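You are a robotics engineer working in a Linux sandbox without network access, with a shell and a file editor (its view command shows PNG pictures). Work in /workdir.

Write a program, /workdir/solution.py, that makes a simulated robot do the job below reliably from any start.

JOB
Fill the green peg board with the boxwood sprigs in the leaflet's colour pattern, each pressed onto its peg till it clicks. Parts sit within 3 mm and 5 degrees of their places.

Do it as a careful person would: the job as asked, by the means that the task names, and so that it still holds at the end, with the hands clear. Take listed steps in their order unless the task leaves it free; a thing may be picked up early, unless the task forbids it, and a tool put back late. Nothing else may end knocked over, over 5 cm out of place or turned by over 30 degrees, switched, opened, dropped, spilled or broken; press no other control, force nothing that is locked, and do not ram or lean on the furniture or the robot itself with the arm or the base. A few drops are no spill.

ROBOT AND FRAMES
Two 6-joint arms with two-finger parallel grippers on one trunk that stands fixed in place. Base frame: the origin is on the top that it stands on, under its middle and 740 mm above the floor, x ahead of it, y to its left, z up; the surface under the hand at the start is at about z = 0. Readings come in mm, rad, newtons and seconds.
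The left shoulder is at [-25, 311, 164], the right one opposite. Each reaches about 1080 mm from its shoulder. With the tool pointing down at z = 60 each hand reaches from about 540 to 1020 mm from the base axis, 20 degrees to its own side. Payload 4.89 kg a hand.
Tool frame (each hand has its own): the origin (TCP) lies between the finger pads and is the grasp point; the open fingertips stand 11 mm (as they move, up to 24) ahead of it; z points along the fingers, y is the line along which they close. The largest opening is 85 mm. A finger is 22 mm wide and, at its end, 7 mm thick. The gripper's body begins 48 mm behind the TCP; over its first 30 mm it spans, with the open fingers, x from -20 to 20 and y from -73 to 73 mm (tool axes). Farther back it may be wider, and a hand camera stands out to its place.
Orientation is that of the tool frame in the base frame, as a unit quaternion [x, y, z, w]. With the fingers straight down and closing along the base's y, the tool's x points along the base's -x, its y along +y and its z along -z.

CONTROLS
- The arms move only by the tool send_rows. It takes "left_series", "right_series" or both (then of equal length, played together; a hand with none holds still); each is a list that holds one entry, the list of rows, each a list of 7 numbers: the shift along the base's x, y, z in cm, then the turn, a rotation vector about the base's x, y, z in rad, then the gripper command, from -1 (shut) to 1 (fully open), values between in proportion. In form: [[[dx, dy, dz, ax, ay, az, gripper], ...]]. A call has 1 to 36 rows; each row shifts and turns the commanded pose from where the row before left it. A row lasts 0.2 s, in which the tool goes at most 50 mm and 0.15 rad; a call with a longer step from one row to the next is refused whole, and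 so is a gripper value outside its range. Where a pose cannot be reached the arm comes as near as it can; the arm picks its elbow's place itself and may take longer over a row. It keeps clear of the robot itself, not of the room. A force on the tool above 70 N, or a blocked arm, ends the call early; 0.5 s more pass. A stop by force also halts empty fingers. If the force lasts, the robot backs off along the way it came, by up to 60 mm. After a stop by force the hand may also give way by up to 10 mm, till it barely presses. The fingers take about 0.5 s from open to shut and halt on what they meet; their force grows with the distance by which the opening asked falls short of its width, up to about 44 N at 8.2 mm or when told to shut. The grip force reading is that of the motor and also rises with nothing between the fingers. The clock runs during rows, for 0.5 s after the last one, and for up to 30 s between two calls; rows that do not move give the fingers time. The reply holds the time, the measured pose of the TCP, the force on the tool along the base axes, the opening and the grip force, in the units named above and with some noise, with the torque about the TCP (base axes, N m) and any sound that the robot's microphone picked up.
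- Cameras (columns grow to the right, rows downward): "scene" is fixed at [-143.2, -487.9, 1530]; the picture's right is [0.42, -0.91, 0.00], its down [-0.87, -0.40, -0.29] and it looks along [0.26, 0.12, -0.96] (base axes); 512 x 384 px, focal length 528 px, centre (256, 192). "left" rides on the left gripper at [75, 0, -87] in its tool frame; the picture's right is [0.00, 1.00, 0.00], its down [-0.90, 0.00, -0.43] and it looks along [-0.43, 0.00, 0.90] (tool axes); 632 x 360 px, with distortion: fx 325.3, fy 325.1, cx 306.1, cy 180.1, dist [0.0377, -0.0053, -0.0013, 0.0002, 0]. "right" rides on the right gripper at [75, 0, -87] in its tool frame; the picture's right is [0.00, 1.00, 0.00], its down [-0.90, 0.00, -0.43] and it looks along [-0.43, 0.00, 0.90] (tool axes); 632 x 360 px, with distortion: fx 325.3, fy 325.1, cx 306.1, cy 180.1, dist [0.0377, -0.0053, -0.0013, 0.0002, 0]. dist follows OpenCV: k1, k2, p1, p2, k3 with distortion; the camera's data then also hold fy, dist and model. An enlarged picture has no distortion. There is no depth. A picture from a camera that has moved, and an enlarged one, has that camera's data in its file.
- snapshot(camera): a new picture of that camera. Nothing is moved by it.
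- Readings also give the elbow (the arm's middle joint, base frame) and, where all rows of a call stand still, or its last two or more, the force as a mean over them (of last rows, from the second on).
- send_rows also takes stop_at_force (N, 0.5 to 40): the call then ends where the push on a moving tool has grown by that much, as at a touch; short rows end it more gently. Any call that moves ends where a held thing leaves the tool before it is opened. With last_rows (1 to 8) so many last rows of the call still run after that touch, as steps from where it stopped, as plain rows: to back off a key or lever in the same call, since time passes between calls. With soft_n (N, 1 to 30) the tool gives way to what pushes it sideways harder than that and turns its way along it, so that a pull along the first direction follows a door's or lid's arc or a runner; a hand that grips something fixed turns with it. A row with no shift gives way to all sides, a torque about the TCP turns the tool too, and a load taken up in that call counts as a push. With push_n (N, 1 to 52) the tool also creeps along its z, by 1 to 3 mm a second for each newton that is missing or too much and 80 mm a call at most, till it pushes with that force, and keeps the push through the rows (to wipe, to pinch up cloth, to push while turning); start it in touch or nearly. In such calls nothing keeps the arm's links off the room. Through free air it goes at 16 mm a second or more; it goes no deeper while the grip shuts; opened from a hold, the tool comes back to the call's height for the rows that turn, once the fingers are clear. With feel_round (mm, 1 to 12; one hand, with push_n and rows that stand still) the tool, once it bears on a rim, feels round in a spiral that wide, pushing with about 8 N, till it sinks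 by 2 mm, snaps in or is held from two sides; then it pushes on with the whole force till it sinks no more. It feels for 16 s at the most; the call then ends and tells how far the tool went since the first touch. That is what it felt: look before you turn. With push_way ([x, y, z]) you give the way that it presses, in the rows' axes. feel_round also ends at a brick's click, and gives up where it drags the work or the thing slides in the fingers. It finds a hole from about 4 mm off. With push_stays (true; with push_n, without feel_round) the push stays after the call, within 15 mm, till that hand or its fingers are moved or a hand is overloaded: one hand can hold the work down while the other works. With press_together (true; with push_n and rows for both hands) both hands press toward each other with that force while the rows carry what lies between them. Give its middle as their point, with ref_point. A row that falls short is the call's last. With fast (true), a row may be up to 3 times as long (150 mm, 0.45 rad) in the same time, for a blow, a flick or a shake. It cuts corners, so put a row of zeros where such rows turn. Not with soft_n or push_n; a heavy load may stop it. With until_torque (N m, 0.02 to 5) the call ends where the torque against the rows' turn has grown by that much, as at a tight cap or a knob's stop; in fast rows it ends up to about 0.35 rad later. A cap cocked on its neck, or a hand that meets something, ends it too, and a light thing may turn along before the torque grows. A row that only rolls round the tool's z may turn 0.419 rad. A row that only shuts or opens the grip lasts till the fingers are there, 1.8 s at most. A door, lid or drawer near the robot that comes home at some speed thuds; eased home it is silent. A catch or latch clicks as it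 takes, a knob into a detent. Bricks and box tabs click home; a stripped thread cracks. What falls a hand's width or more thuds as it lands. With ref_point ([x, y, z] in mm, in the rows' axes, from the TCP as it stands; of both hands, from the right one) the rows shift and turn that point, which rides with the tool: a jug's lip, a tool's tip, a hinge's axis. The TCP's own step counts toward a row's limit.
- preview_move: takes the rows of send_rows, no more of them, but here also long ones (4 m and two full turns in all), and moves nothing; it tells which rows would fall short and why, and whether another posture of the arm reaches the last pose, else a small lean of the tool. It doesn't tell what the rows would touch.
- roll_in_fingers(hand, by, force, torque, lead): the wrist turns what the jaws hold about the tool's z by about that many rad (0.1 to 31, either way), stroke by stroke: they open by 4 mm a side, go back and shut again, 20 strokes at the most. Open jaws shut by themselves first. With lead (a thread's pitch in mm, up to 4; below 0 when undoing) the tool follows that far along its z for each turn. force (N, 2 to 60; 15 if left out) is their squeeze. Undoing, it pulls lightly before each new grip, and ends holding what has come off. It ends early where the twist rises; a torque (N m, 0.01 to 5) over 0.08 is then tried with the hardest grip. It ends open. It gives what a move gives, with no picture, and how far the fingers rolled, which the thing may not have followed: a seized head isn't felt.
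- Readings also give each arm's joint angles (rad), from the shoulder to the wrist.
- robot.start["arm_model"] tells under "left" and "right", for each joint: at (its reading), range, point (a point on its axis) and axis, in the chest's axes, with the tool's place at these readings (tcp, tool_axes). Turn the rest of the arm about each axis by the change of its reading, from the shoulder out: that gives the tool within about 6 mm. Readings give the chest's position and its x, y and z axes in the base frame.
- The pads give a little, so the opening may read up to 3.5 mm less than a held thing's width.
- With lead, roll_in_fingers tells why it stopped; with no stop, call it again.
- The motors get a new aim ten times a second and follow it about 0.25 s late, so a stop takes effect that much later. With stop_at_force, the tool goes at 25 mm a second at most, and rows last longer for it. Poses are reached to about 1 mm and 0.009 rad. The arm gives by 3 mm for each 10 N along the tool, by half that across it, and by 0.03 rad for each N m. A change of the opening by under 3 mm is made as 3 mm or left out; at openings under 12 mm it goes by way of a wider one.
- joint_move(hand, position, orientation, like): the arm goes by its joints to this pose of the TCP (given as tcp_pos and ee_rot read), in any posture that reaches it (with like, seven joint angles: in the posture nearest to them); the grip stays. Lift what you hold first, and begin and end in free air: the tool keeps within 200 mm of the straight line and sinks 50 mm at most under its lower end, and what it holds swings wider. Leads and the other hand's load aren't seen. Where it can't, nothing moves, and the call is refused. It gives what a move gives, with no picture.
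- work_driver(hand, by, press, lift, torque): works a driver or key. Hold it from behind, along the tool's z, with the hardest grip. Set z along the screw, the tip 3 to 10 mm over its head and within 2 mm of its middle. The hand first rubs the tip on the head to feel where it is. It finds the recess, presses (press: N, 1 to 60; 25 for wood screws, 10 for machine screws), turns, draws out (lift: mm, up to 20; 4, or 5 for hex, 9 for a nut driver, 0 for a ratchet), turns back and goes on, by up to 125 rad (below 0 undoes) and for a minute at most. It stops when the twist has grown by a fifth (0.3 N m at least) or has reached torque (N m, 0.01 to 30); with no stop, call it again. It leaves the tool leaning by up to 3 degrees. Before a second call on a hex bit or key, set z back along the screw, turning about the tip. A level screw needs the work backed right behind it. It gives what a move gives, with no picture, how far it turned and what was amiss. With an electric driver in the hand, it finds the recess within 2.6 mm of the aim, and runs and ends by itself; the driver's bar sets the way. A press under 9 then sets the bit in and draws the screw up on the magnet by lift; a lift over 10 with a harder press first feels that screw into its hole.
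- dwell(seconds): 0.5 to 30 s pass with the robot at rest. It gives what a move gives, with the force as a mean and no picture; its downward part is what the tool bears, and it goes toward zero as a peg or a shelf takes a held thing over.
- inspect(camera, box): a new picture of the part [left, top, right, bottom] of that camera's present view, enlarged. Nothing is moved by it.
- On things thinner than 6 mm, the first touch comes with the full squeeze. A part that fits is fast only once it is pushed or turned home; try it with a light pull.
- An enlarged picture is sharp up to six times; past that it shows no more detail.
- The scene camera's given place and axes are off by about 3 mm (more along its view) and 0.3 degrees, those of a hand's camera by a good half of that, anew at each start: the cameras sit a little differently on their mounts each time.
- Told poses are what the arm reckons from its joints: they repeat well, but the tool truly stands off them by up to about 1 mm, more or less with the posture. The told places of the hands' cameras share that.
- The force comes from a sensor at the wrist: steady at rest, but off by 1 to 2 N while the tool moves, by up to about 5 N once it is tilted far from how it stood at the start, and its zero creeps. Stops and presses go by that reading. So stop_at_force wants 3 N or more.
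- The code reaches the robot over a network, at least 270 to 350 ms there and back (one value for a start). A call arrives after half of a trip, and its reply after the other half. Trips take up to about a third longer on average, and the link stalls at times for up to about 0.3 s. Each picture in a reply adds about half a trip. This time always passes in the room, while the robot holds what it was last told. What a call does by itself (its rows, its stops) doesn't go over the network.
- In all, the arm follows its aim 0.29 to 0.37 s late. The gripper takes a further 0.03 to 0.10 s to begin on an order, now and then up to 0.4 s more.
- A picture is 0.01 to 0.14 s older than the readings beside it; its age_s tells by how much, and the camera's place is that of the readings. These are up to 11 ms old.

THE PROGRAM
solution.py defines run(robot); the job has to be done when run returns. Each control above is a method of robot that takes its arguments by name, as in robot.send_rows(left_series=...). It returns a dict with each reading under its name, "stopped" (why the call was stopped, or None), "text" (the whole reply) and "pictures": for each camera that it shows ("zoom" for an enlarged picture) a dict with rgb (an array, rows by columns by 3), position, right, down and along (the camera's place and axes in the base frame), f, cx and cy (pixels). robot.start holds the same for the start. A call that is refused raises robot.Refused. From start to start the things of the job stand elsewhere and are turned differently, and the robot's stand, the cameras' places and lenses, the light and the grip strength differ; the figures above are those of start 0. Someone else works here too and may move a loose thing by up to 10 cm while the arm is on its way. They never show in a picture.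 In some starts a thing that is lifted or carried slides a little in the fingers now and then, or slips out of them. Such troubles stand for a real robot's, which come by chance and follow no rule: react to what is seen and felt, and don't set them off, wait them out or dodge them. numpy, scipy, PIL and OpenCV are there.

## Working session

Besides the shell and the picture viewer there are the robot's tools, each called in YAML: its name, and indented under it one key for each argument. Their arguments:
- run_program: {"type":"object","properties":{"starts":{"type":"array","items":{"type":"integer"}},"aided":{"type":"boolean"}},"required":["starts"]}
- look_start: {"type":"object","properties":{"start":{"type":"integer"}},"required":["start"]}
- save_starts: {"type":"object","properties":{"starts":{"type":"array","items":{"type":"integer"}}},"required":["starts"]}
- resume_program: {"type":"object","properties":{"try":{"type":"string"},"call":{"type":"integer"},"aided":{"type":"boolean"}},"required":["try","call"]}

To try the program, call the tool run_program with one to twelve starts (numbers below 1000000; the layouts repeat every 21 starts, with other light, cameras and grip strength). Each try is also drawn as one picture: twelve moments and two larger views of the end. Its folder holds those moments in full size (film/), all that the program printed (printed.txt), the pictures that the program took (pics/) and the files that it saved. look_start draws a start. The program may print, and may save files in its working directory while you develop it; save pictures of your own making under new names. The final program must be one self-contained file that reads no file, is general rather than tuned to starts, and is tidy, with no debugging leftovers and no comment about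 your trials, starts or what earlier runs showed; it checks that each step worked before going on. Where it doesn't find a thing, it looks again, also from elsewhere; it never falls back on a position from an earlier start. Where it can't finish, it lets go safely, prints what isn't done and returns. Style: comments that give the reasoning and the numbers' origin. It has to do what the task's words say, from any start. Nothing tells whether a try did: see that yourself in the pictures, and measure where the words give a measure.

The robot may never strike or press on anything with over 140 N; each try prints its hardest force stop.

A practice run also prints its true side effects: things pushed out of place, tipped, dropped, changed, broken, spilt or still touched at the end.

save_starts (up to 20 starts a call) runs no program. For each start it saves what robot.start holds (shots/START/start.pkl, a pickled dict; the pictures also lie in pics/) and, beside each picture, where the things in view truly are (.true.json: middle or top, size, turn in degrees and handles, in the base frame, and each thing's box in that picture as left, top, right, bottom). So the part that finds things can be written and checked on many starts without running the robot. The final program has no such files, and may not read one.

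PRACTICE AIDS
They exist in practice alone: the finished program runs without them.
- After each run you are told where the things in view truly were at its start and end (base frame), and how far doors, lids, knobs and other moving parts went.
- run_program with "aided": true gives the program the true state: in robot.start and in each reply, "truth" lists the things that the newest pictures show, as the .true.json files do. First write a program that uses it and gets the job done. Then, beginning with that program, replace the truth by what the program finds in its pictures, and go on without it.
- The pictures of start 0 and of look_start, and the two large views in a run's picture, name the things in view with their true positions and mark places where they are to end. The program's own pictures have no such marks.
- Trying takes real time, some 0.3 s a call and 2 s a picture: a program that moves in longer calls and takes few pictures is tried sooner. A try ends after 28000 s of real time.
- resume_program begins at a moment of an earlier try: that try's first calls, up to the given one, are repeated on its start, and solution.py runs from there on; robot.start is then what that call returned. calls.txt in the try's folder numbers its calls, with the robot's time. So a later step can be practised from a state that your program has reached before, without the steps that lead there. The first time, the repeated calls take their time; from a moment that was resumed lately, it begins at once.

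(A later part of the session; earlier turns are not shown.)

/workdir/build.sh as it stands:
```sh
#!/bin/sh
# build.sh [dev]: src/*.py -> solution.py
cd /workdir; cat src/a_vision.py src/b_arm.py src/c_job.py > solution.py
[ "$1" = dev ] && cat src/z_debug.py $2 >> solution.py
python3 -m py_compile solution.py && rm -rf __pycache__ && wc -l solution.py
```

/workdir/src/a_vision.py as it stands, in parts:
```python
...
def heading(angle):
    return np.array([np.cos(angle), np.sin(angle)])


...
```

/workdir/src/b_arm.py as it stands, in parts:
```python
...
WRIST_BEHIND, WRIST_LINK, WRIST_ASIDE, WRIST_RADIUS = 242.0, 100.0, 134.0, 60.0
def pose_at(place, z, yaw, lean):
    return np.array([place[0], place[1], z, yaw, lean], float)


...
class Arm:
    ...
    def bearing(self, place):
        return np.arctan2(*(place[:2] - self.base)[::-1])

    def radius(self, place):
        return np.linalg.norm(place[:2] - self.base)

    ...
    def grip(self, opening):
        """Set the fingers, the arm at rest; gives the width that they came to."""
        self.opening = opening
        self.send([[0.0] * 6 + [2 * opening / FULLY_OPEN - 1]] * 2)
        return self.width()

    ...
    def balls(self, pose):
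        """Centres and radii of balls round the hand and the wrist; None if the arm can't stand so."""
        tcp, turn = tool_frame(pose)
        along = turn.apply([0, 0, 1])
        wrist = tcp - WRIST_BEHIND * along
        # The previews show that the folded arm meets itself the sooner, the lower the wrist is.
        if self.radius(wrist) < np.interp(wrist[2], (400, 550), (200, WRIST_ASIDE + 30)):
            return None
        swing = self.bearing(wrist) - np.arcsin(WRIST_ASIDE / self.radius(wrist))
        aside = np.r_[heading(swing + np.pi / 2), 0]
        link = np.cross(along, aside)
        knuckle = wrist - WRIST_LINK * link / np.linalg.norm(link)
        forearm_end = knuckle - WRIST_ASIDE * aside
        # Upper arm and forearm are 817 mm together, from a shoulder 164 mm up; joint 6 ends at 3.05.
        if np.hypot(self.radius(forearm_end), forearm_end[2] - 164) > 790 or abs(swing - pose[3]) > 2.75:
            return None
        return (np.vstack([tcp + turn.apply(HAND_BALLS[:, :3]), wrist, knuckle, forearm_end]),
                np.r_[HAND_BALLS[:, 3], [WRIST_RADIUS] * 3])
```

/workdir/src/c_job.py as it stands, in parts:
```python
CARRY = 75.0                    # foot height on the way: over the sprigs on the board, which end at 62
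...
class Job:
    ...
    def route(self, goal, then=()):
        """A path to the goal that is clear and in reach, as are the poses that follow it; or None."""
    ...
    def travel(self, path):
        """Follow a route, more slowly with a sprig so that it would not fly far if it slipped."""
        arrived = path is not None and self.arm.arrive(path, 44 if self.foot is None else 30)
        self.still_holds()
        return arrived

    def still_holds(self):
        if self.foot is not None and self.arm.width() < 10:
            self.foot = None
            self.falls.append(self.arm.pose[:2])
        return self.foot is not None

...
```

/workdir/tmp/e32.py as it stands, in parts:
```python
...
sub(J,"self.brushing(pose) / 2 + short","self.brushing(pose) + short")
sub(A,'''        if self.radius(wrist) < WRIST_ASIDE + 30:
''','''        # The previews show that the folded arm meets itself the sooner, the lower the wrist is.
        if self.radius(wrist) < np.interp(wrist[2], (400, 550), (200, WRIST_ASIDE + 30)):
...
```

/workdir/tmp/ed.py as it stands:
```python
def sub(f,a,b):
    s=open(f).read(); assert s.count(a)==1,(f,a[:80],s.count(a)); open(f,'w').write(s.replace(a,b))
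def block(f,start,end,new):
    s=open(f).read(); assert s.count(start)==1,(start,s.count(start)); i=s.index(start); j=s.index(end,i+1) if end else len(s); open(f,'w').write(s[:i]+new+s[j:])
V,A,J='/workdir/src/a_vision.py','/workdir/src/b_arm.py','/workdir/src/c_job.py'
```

```bash
cd /workdir; f(){ sed 's/^ *//; s/  */ /g; s/ T \[[^]]*\]//; s/STOP stopped.*/STOP/' $1/printed.txt | grep -v "snapshot\|w 8[45]\.\|^$\|39.0\] tilt 0\|strays_r" | cut -c1-110 | uniq; }; f runs/030_start43 | tail -22; echo; f runs/031_start42 | head -36
```

```text
#68 t=2398.1 n=5 [190.0, -400.5, 53.0] F [3.7, 3.7, 2.5] w 25.2 
TRUE [174.0, -395.0, 23.0] tilt 113 yaw -88.0
#69 t=2400.7 n=8 [205.2, -397.3, 72.8] F [0.6, 3.4, 1.7] w 25.2 
TRUE [189.0, -392.0, 43.0] tilt 112 yaw -87.0
< lift True 
> put_down -0.49
#70 preview (row 17: the arm would meet the robot's body; short by 3.0 mm and 0.0 rad; no clear postur
#71 preview (row 14: the arm would meet the robot's body; short by 15.0 mm and 0.0 rad; another postur
#72 preview (row 23: the arm would meet the robot's body; short by 3.0 mm and 0.0 rad; no clear postur
#73 preview (row 16: the arm would meet the robot's body; short by 24.0 mm and 0.0 rad; another postur
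#74 preview (row 24: the arm would meet the robot's body; short by 3.0 mm and 0.0 rad; no clear postur
#75 preview (row 17: the arm would meet the robot's body; short by 13.0 mm and 0.0 rad; no clear postu
#76 preview (row 18: the arm would meet the robot's body; short by 6.0 mm and 0.0 rad; no clear postur
#77 preview (row 17: the arm would meet the robot's body; short by 24.0 mm and 0.0 rad; another postur
Stopped: there is no free place to put a sprig down.
> finish
#78 t=2404.0 n=11 [205.2, -397.2, 72.1] F [1.0, 3.2, 2.0] w 0.0 STOP
#79 t=2405.8 n=2 [205.2, -397.2, 71.8] F [0.8, 4.0, 2.0] w 38.1 
#80 t=2407.3 n=3 [205.1, -397.2, 143.3] F [0.8, 4.4, 1.3] w 38.1 
< finish None 
Not done: 1 of the 18 pegs have no sprig.
REAL 82 cpu 5

> stand_up [ 155. -377. 21.]
> lift stray[ 155.4 -379.4 21. ] tilt 124 az -15 [[ 166.58 -374.2 75. 0.32 0.87], [ 166.58 -374.2 17.36 0.32 0
#18 t=2526.5 n=7 [179.8, -370.2, 74.0] F [0.3, 0.9, -2.1] w 64.3 
TRUE [156.0, -378.0, 21.0] tilt 124 yaw -68.0
#19 t=2528.9 n=13 [179.3, -369.8, 53.8] F [0.2, 0.3, -2.2] w 64.3 STOP
TRUE [156.0, -378.0, 21.0] tilt 124 yaw -68.0
#20 t=2530.2 n=2 [179.3, -369.8, 59.0] F [0.4, 1.3, -3.2] w 64.3 
TRUE [156.0, -378.0, 21.0] tilt 124 yaw -68.0
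#21 t=2532.2 n=2 [181.0, -369.4, 60.1] F [2.1, 1.0, 0.8] w 0.0 
TRUE [155.0, -379.0, 20.0] tilt 123 yaw -66.0
#22 t=2533.7 n=2 [179.5, -370.0, 58.8] F [-0.1, 0.6, -2.3] w 38.1 
TRUE [155.0, -380.0, 21.0] tilt 124 yaw -65.0
#23 t=2535.4 n=4 [179.3, -370.0, 141.4] F [0.2, 0.9, -3.1] w 38.1 
< lift False 
#39 preview (row 6: the arm would meet the robot's body; short by 24.0 mm and 0.0 rad; another posture
#40 preview (row 3: the arm would meet the robot's body; short by 9.0 mm and 0.07 rad; no clear postur
> lift stray[ 155. -378.6 21. ] tilt 124 az 0 [[ 170.86 -371.51 75. 0.32 0.66], [ 170.86 -371.51 17.27 0.32 0.
#42 t=2552.2 n=6 [182.3, -369.2, 75.9] F [0.4, 0.6, -1.6] w 63.7 
#43 t=2553.5 n=2 [179.7, -369.1, 75.6] F [0.7, 0.8, -1.8] w 63.7 
TRUE [156.0, -380.0, 21.0] tilt 124 yaw -65.0
#44 t=2556.3 n=13 [179.2, -368.7, 47.1] F [0.3, 0.4, -1.2] w 63.7 STOP
TRUE [156.0, -380.0, 21.0] tilt 124 yaw -65.0
#45 t=2557.6 n=2 [179.1, -368.5, 52.4] F [0.6, 1.1, -2.1] w 63.7 
TRUE [156.0, -380.0, 21.0] tilt 124 yaw -65.0
#46 t=2559.5 n=2 [181.2, -368.8, 54.1] F [4.2, 1.5, 3.7] w 0.0 
TRUE [154.0, -380.0, 18.0] tilt 121 yaw -65.0
#47 t=2561.9 n=2 [181.6, -368.9, 54.5] F [0.8, 0.6, -2.0] w 38.1 
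TRUE [155.0, -379.0, 20.0] tilt 124 yaw -62.0
#48 t=2563.6 n=4 [179.2, -368.3, 143.5] F [0.4, 0.9, -2.4] w 38.1 
< lift False 
#64 preview (row 6: the arm would meet the robot's body; short by 22.0 mm and 0.0 rad; another posture
#65 preview (row 3: the arm would meet the robot's body; short by 8.0 mm and 0.052 rad; no clear postu
> lift stray[ 156.2 -379. 21. ] tilt 124 az 0 [[ 171.25 -372.41 75. 0.32 0.66], [ 171.25 -372.41 17.27 0.32 0.
#67 t=2580.0 n=6 [182.4, -369.9, 75.8] F [0.7, 0.4, -1.9] w 63.7 
#68 t=2581.4 n=2 [180.2, -369.6, 75.0] F [0.5, 0.5, -2.1] w 63.7 
TRUE [156.0, -379.0, 21.0] tilt 124 yaw -62.0
```

View /workdir/runs/030_start43/film.png

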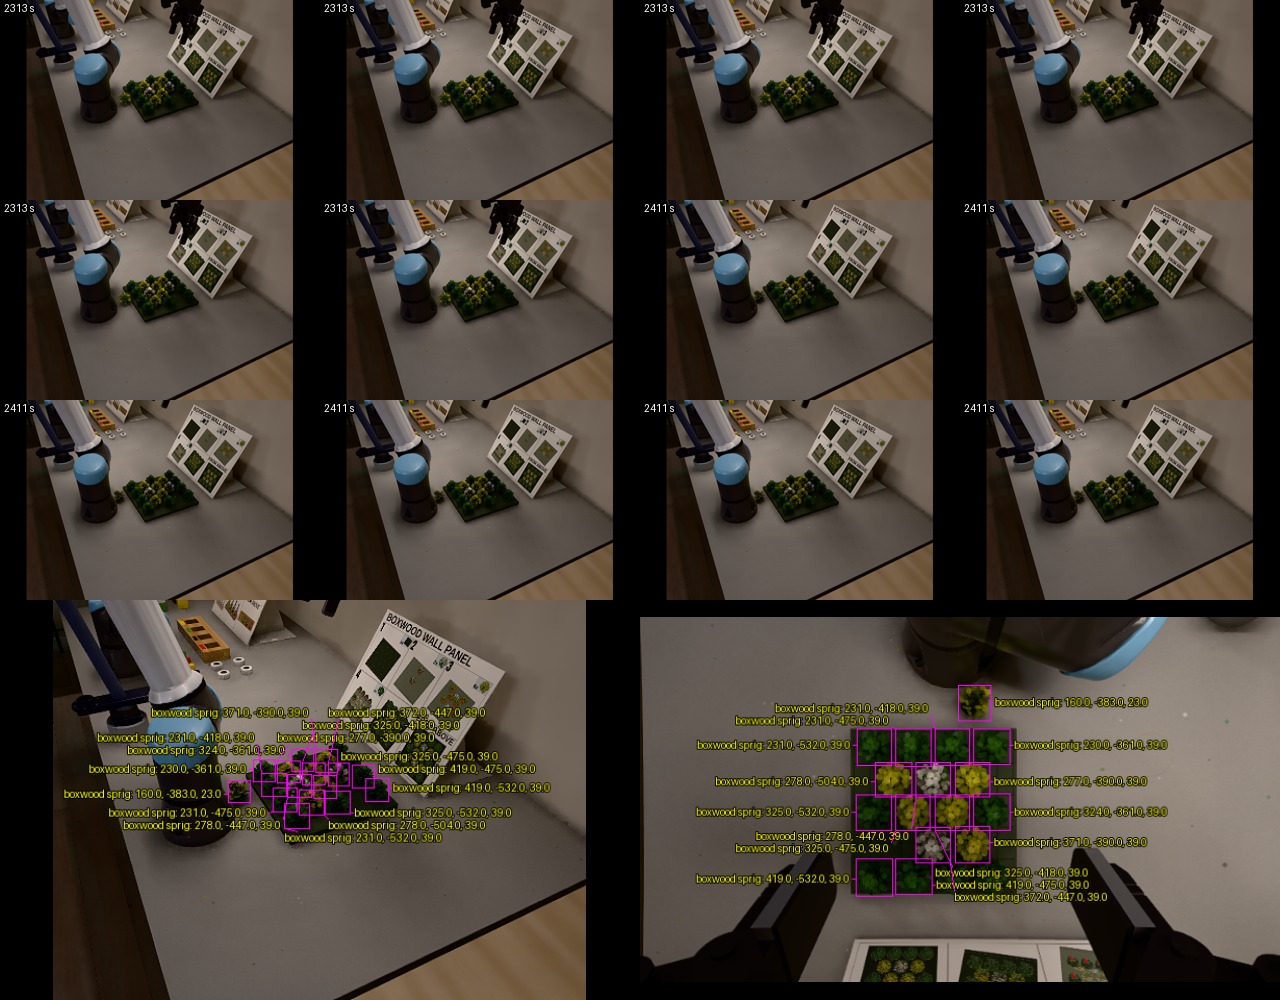

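```bash
cd /workdir/tmp; cat > e33.py <<'E'
from ed import *
sub(A,'''        # The previews show that the folded arm meets itself the sooner, the lower the wrist is.
        if self.radius(wrist) < np.interp(wrist[2], (400, 550), (200, WRIST_ASIDE + 30)):
''','''        if self.radius(wrist) < WRIST_ASIDE + 30:
''')
sub(A,'''        # Upper arm and forearm are 817 mm together, from a shoulder 164 mm up; joint 6 ends at 3.05.
        if np.hypot(self.radius(forearm_end), forearm_end[2] - 164) > 790 or abs(swing - pose[3]) > 2.75:
''','''        # From the shoulder, 164 mm up, the arm stretches to 817 mm and folds to 140; joint 6 ends at 3.05.
        if not 140 < np.hypot(self.radius(forearm_end), forearm_end[2] - 164) < 790 or abs(swing - pose[3]) > 2.75:
''')
E
python3 e33.py; cd ..; cat > tmp/x9.py <<'E'
# deliberate drops into the gap between board and base, then stop
_plant=Job.plant; _count=[0]
class _Done(GiveUp): pass
def _dropping(self,index,lean):
    _count[0]+=1; k=_count[0]; arm=self.arm; rng=np.random.default_rng(k+int(self.robot.start['right_tcp_pos'][2]*10))
    if k%2==1 and k<=9:
        p=arm.base+131*heading(rng.uniform(-0.3,0.3))
        pose=pose_at(p,CARRY-10,arm.bearing(p)+0.17,0.5)
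        if self.travel(self.route(pose)):
            arm.grip(40); self.robot.dwell(seconds=1); arm.grip(0); print('DROP at',pose); self.still_holds(); return False
    if k>10: raise _Done('test over')
    return _plant(self,index,lean)
Job.plant=_dropping
E
./build.sh dev tmp/x9.py
```

```text
1430 solution.py
```

run_program:
  starts: [74,76]
  aided: true

```text
start 74: the program ran to its end; ended at 1418 s after 965 calls; force stops 0; side effects: none; picture: runs/032_start74/film.png
truly, at the start (base frame, mm): boxwood sprig middle [634.0, -639.0, 23.0], turned -107.0 degrees; boxwood sprig middle [428.0, -827.0, 23.0], turned 135.0 degrees; boxwood sprig middle [263.0, -157.0, 23.0], turned 2.0 degrees; boxwood sprig middle [344.0, -641.0, 23.0], turned 22.0 degrees; boxwood sprig middle [260.0, -704.0, 23.0], turned -108.0 degrees; boxwood sprig middle [242.0, -244.0, 23.0], turned 5.0 degrees; boxwood sprig middle [442.0, -627.0, 23.0], turned -63.0 degrees; boxwood sprig middle [387.0, -741.0, 23.0], turned -72.0 degrees; boxwood sprig middle [599.0, -782.0, 23.0], turned -161.0 degrees; boxwood sprig middle [525.0, -665.0, 23.0], turned 78.0 degrees; boxwood sprig middle [95.0, -756.0, 23.0], turned 101.0 degrees; boxwood sprig middle [101.0, -670.0, 23.0], turned 100.0 degrees; boxwood sprig middle [438.0, -61.0, 23.0], turned 73.0 degrees; boxwood sprig middle [244.0, -781.0, 23.0], turned 94.0 degrees; boxwood sprig middle [92.0, -557.0, 23.0], turned 133.0 degrees; boxwood sprig middle [433.0, -238.0, 23.0], turned 17.0 degrees
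truly, at the end (base frame, mm): boxwood sprig middle [634.0, -639.0, 23.0], turned -107.0 degrees; boxwood sprig middle [428.0, -827.0, 23.0], turned 135.0 degrees; boxwood sprig middle [263.0, -157.0, 23.0], turned 2.0 degrees; boxwood sprig middle [344.0, -641.0, 23.0], turned 22.0 degrees; boxwood sprig middle [372.0, -386.0, 39.0], turned -74.0 degrees; boxwood sprig middle [375.0, -443.0, 39.0], turned 144.0 degrees; boxwood sprig middle [329.0, -474.0, 39.0], turned -37.0 degrees; boxwood sprig middle [387.0, -741.0, 23.0], turned -72.0 degrees; boxwood sprig middle [377.0, -500.0, 39.0], turned -76.0 degrees; boxwood sprig middle [525.0, -665.0, 23.0], turned 74.0 degrees; boxwood sprig middle [95.0, -756.0, 23.0], turned 101.0 degrees; boxwood sprig middle [101.0, -670.0, 23.0], turned 100.0 degrees; boxwood sprig middle [281.0, -448.0, 39.0], turned 40.0 degrees; boxwood sprig middle [244.0, -781.0, 23.0], turned 94.0 degrees; boxwood sprig middle [92.0, -557.0, 23.0], turned 133.0 degrees; boxwood sprig middle [347.0, 15.0, 23.0], turned 41.0 degrees

start 76: the program ran to its end; ended at 1202 s after 784 calls; force stops 0; side effects: none; picture: runs/032_start76/film.png
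truly, at the start (base frame, mm): boxwood sprig middle [417.0, -624.0, 23.0], turned -173.0 degrees; boxwood sprig middle [441.0, -792.0, 23.0], turned -9.0 degrees; boxwood sprig middle [115.0, -2.0, 23.0], turned 103.0 degrees; boxwood sprig middle [109.0, -677.0, 23.0], turned -121.0 degrees; boxwood sprig middle [186.0, -643.0, 23.0], turned -96.0 degrees; boxwood sprig middle [475.0, 15.0, 23.0], turned -168.0 degrees; boxwood sprig middle [545.0, -711.0, 23.0], turned 90.0 degrees; boxwood sprig middle [80.0, -765.0, 23.0], turned 36.0 degrees; boxwood sprig middle [364.0, -826.0, 23.0], turned -25.0 degrees; boxwood sprig middle [457.0, -714.0, 23.0], turned -56.0 degrees; boxwood sprig middle [360.0, -714.0, 23.0], turned 141.0 degrees; boxwood sprig middle [235.0, -727.0, 23.0], turned -122.0 degrees; boxwood sprig middle [348.0, -78.0, 23.0], turned 82.0 degrees; boxwood sprig middle [655.0, -692.0, 23.0], turned -58.0 degrees; boxwood sprig middle [270.0, -625.0, 23.0], turned 102.0 degrees; boxwood sprig middle [262.0, -160.0, 23.0], turned -9.0 degrees
truly, at the end (base frame, mm): boxwood sprig middle [417.0, -624.0, 23.0], turned -173.0 degrees; boxwood sprig middle [441.0, -792.0, 23.0], turned -9.0 degrees; boxwood sprig middle [115.0, -2.0, 23.0], turned 103.0 degrees; boxwood sprig middle [109.0, -677.0, 23.0], turned -121.0 degrees; boxwood sprig middle [370.0, -392.0, 39.0], turned 30.0 degrees; boxwood sprig middle [370.0, -449.0, 39.0], turned 141.0 degrees; boxwood sprig middle [370.0, -506.0, 39.0], turned -114.0 degrees; boxwood sprig middle [80.0, -765.0, 23.0], turned 36.0 degrees; boxwood sprig middle [305.0, -766.0, 23.0], turned -21.0 degrees; boxwood sprig middle [457.0, -714.0, 23.0], turned -56.0 degrees; boxwood sprig middle [360.0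, -714.0, 23.0], turned 141.0 degrees; boxwood sprig middle [323.0, -477.0, 39.0], turned -161.0 degrees; boxwood sprig middle [276.0, -448.0, 39.0], turned -69.0 degrees; boxwood sprig middle [655.0, -692.0, 23.0], turned -58.0 degrees; boxwood sprig middle [270.0, -625.0, 23.0], turned 102.0 degrees; boxwood sprig middle [262.0, -160.0, 23.0], turned -9.0 degrees
```

```bash
cd /workdir; python3 tmp/sum.py runs/032_* | sed 's/\.[0-9]*//g; s/  */ /g' | cut -c1-900
```

```text
== runs/032_start74
 Board( ([ 323, -445]), yaw= (0)) Leaflet( ([ 519, -378]), yaw= (0)) mount [ 2 -4 2] [-0 0 -0] ggggywygyygywygggg n=18 
fill 5: Lwhite[ 241 -246] T DROP at [ 190 -418 65 0 0 ]
 GATHER S[[ 174 -422 21 ] tilt 124 az 75] STAND_UP S[[ 186 -417 21 ] tilt 124 az 105] liftFalse S[[ 184 -415 21 ] tilt 124 az 105, [ 202 -477 67 ] tilt 124 az -30] STOP#108: the force on the tool changed liftTrue PUT S[[ 293 -251 21 ] tilt 124 az 30] liftTrue PUT S[[ 280 -252 24 ] tilt 48 az 105] liftTrue PUT S[[ 284 -263 23 ] tilt 0 az 0] Lwhite[ 282 -263] T lean0 dev [-0 -0] probes1(-0,-0) snap@6
fill 12: Lwhite[437 -64] T DROP at [ 185 -458 65 -0 0 ]
 GATHER S[[ 169 -502 21 ] tilt 124 az -75, [ 179 -450 21 ] tilt 124 az -75] STAND_UP S[[ 168 -502 21 ] tilt 124 az -105] liftFalse S[[ 171 -500 21 ] tilt 124 az -120] liftTrue PUT S[[ 224 -655 21 ] tilt 124 az 165] liftFalse S[[ 225 -654 21 ] tilt 124 az 165] liftTrue PUT S[[ 215 -594 21 ] tilt 124 az -165, [ 263 -570 27 ] tilt 48 az 90] liftTrue PUT S[[ 234 -646 24 ] tilt 48 az 75] liftTrue PUT S[[ 220 -642 23 ] tilt 0 az 0] STAND_UP S[] Lwhite[ 222 -642] T lean0 dev [0 0] probes1(0,-0) snap@6
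fill 6: Lyellow[ 600 -781] T DROP at [ 190 -416 65 0 0 ]
 GATHER S[[ 176 -402 24 ] tilt 48 az 45, [ 188 -356 21 ] tilt 124 az -45, [ 188 -450 21 ] tilt 124 az 15] STAND_UP S[[ 169 -405 24 ] tilt 48 az -120] liftFalse S[[ 175 -400 24 ] tilt 48 az 45] STOP#485: the force on the tool changed liftFalse S[[ 175 -397 24 ] tilt 48 az 60] liftFalse S[[ 174 -396 24 ] tilt 48 az 60] STOP#526: the force on the tool changed liftFalse S[[ 173 -394 24 ] tilt 48 az 60] STOP#547: the force on the tool changed liftFalse S[[ 174 -392 24 ] tilt 48 az 60] liftTrue PUT S[[ 273 -255 24 ] tilt 48 az 135] liftTrue PUT S[[ 280 -260 23 ] tilt 0 az 0] STAND_UP S[] STAND_UP S[] Lyellow[ 280 -256] T lean0 dev [-0 -0] probes1(-0,0) snap@15
fill 4: Lyellow[ 264 -704] T DROP at [ 187 -451 65 -0 0 ]
 GATHER S[[ 147 -483 24 ] tilt 48 az -120, [ 177 -515 21 ] tilt 124 az 45] STAND_UP S[[ 147 -485 24 ] tilt 48 az -105] liftFalse S[[ 146 -489 24 ] tilt 48 az -105] liftFalse S[[ 146 -487 24 ] tilt 48 az -120] liftTrue PUT S[[ 218 -639 24 ] tilt 48 az -120] liftTrue PUT S[[ 223 -642 23 ] tilt 0 az 0] STAND_UP S[] Lyellow[ 223 -642] T lean0 dev [ 0 -1 ] probes1(-0,0) snap@15
fill 9: Lyellow[ 442 -626] T DROP at [ 189 -399 65 0 0 ]
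 GATHER S[[ 181 -407 24 ] tilt 48 az 15, [ 177 -361 24 ] tilt 48 az -135, [ 185 -449 21 ] tilt 124 az 150] STAND_UP S[[ 179 -407 24 ] tilt 48 az 15] liftTrue PUT S[[ 340 -265 23 ] tilt 0 az 0] STAND_UP S[] STAND_UP S[] Lyellow[ 339 -261] T lean0 dev [-0 -1 ] probes1(-0,0) snap@9
fill 8: Lyellow[ 525 -665] T Stopped: test over
 STOP#961: the force on the tool changed Not done: 13 of the 18 pegs have no sprig
 REAL 920 cpu 65
== runs/032_start76
 Board( ([ 323, -446]), yaw= (0)) Leaflet( ([ 483, -348]), yaw= (0)) mount [-1 -0 -0] [-0 0 0] ggggywygyygywygggg n=18 
fill 5: Lwhite[475 12] T DROP at [ 189 -438 65 0 0 ]
 GATHER S[[ 157 -500 21 ] tilt 124 az 0] STAND_UP S[[ 159 -500 21 ] tilt 124 az 0] liftTrue PUT S[[ 283 -251 24 ] tilt 48 az 105] liftTrue PUT S[[ 283 -260 23 ] tilt 0 az 0] Lwhite[ 283 -259 ] T lean0 dev [-0 -0] probes1(-0,-0) snap@10
fill 12: Lwhite[348 -81] T DROP at [ 186 -452 65 -0 0 ]
 GATHER S[[ 178 -454 21 ] tilt 124 az -30] STAND_UP S[[ 180 -456 21 ] tilt 124 az 75] STOP#198: the force on the tool changed liftTrue PUT S[[ 286 -257 24 ] tilt 48 az 0] liftTrue PUT S[[ 339 -157 21 ] tilt 124 az 45] liftTrue PUT S[[ 335 -219 21 ] tilt 124 az -15] liftTrue PUT S[[ 338 -203 21 ] tilt 124 az 135] liftTrue PUT S[[ 338 -198 24 ] tilt 48 az -150] liftTrue PUT S[[ 342 -198 23 ] tilt 0 az 0] Lwhite[ 344 -197] T lean0 dev [-0 -1] probes1(-0,-0) snap@12
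fill 6: Lyellow[ 546 -713] T DROP at [ 189 -401 65 0 0 ]
 GATHER S[[ 181 -355 24 ] tilt 48 az -15] STAND_UP S[[ 172 -352 21 ] tilt 124 az 150] STOP#416: the force on the tool changed liftTrue PUT S[[ 279 -259 21 ] tilt 124 az 180] liftTrue PUT S[[ 284 -256 24 ] tilt 48 az -90] liftTrue PUT S[[ 283 -260 23 ] tilt 0 az 0] Lyellow[ 284 -257] T lean0 dev [-0 -1] probes1(0,0) snap@9
fill 4: Lyellow[ 186 -643] T DROP at [ 187 -451 65 -0 0 ]
 GATHER S[[ 183 -471 24 ] tilt 48 az 15] STAND_UP S[[ 175 -474 21 ] tilt 124 az 180] liftTrue PUT S[[ 199 -676 21 ] tilt 124 az -90] STOP#581: the force on the tool changed liftTrue PUT S[[ 271 -805 24 ] tilt 48 az -60] liftTrue PUT S[[ 279 -799 23 ] tilt 0 az 0] Lyellow[ 277 -798] T lean0 dev [-0 0] probes1(0,-0) snap@15
fill 9: Lyellow[ 363 -825] Tfail STAND_UP S[[ 305 -769 23 ] tilt 0 az 0] Lyellow[ 235 -727] T DROP at [ 190 -425 65 0 0 ]
 GATHER S[[ 166 -391 24 ] tilt 48 az 30] STAND_UP S[[ 168 -390 24 ] tilt 48 az 30] STOP#723: the force on the tool changed liftTrue PUT S[[ 275 -269 23 ] tilt 0 az 0] Lyellow[ 274 -266] T lean0 dev [-0 0] probes1(-0,0) snap@14
fill 8: Lyellow[ 305 -766] T Stopped: test over
 STOP#780: the force on the tool changed Not done: 13 of the 18 pegs have no sprig
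 REAL 767 cpu 50
```

```bash
cd /workdir; ./build.sh dev
```

```text
1417 solution.py
```

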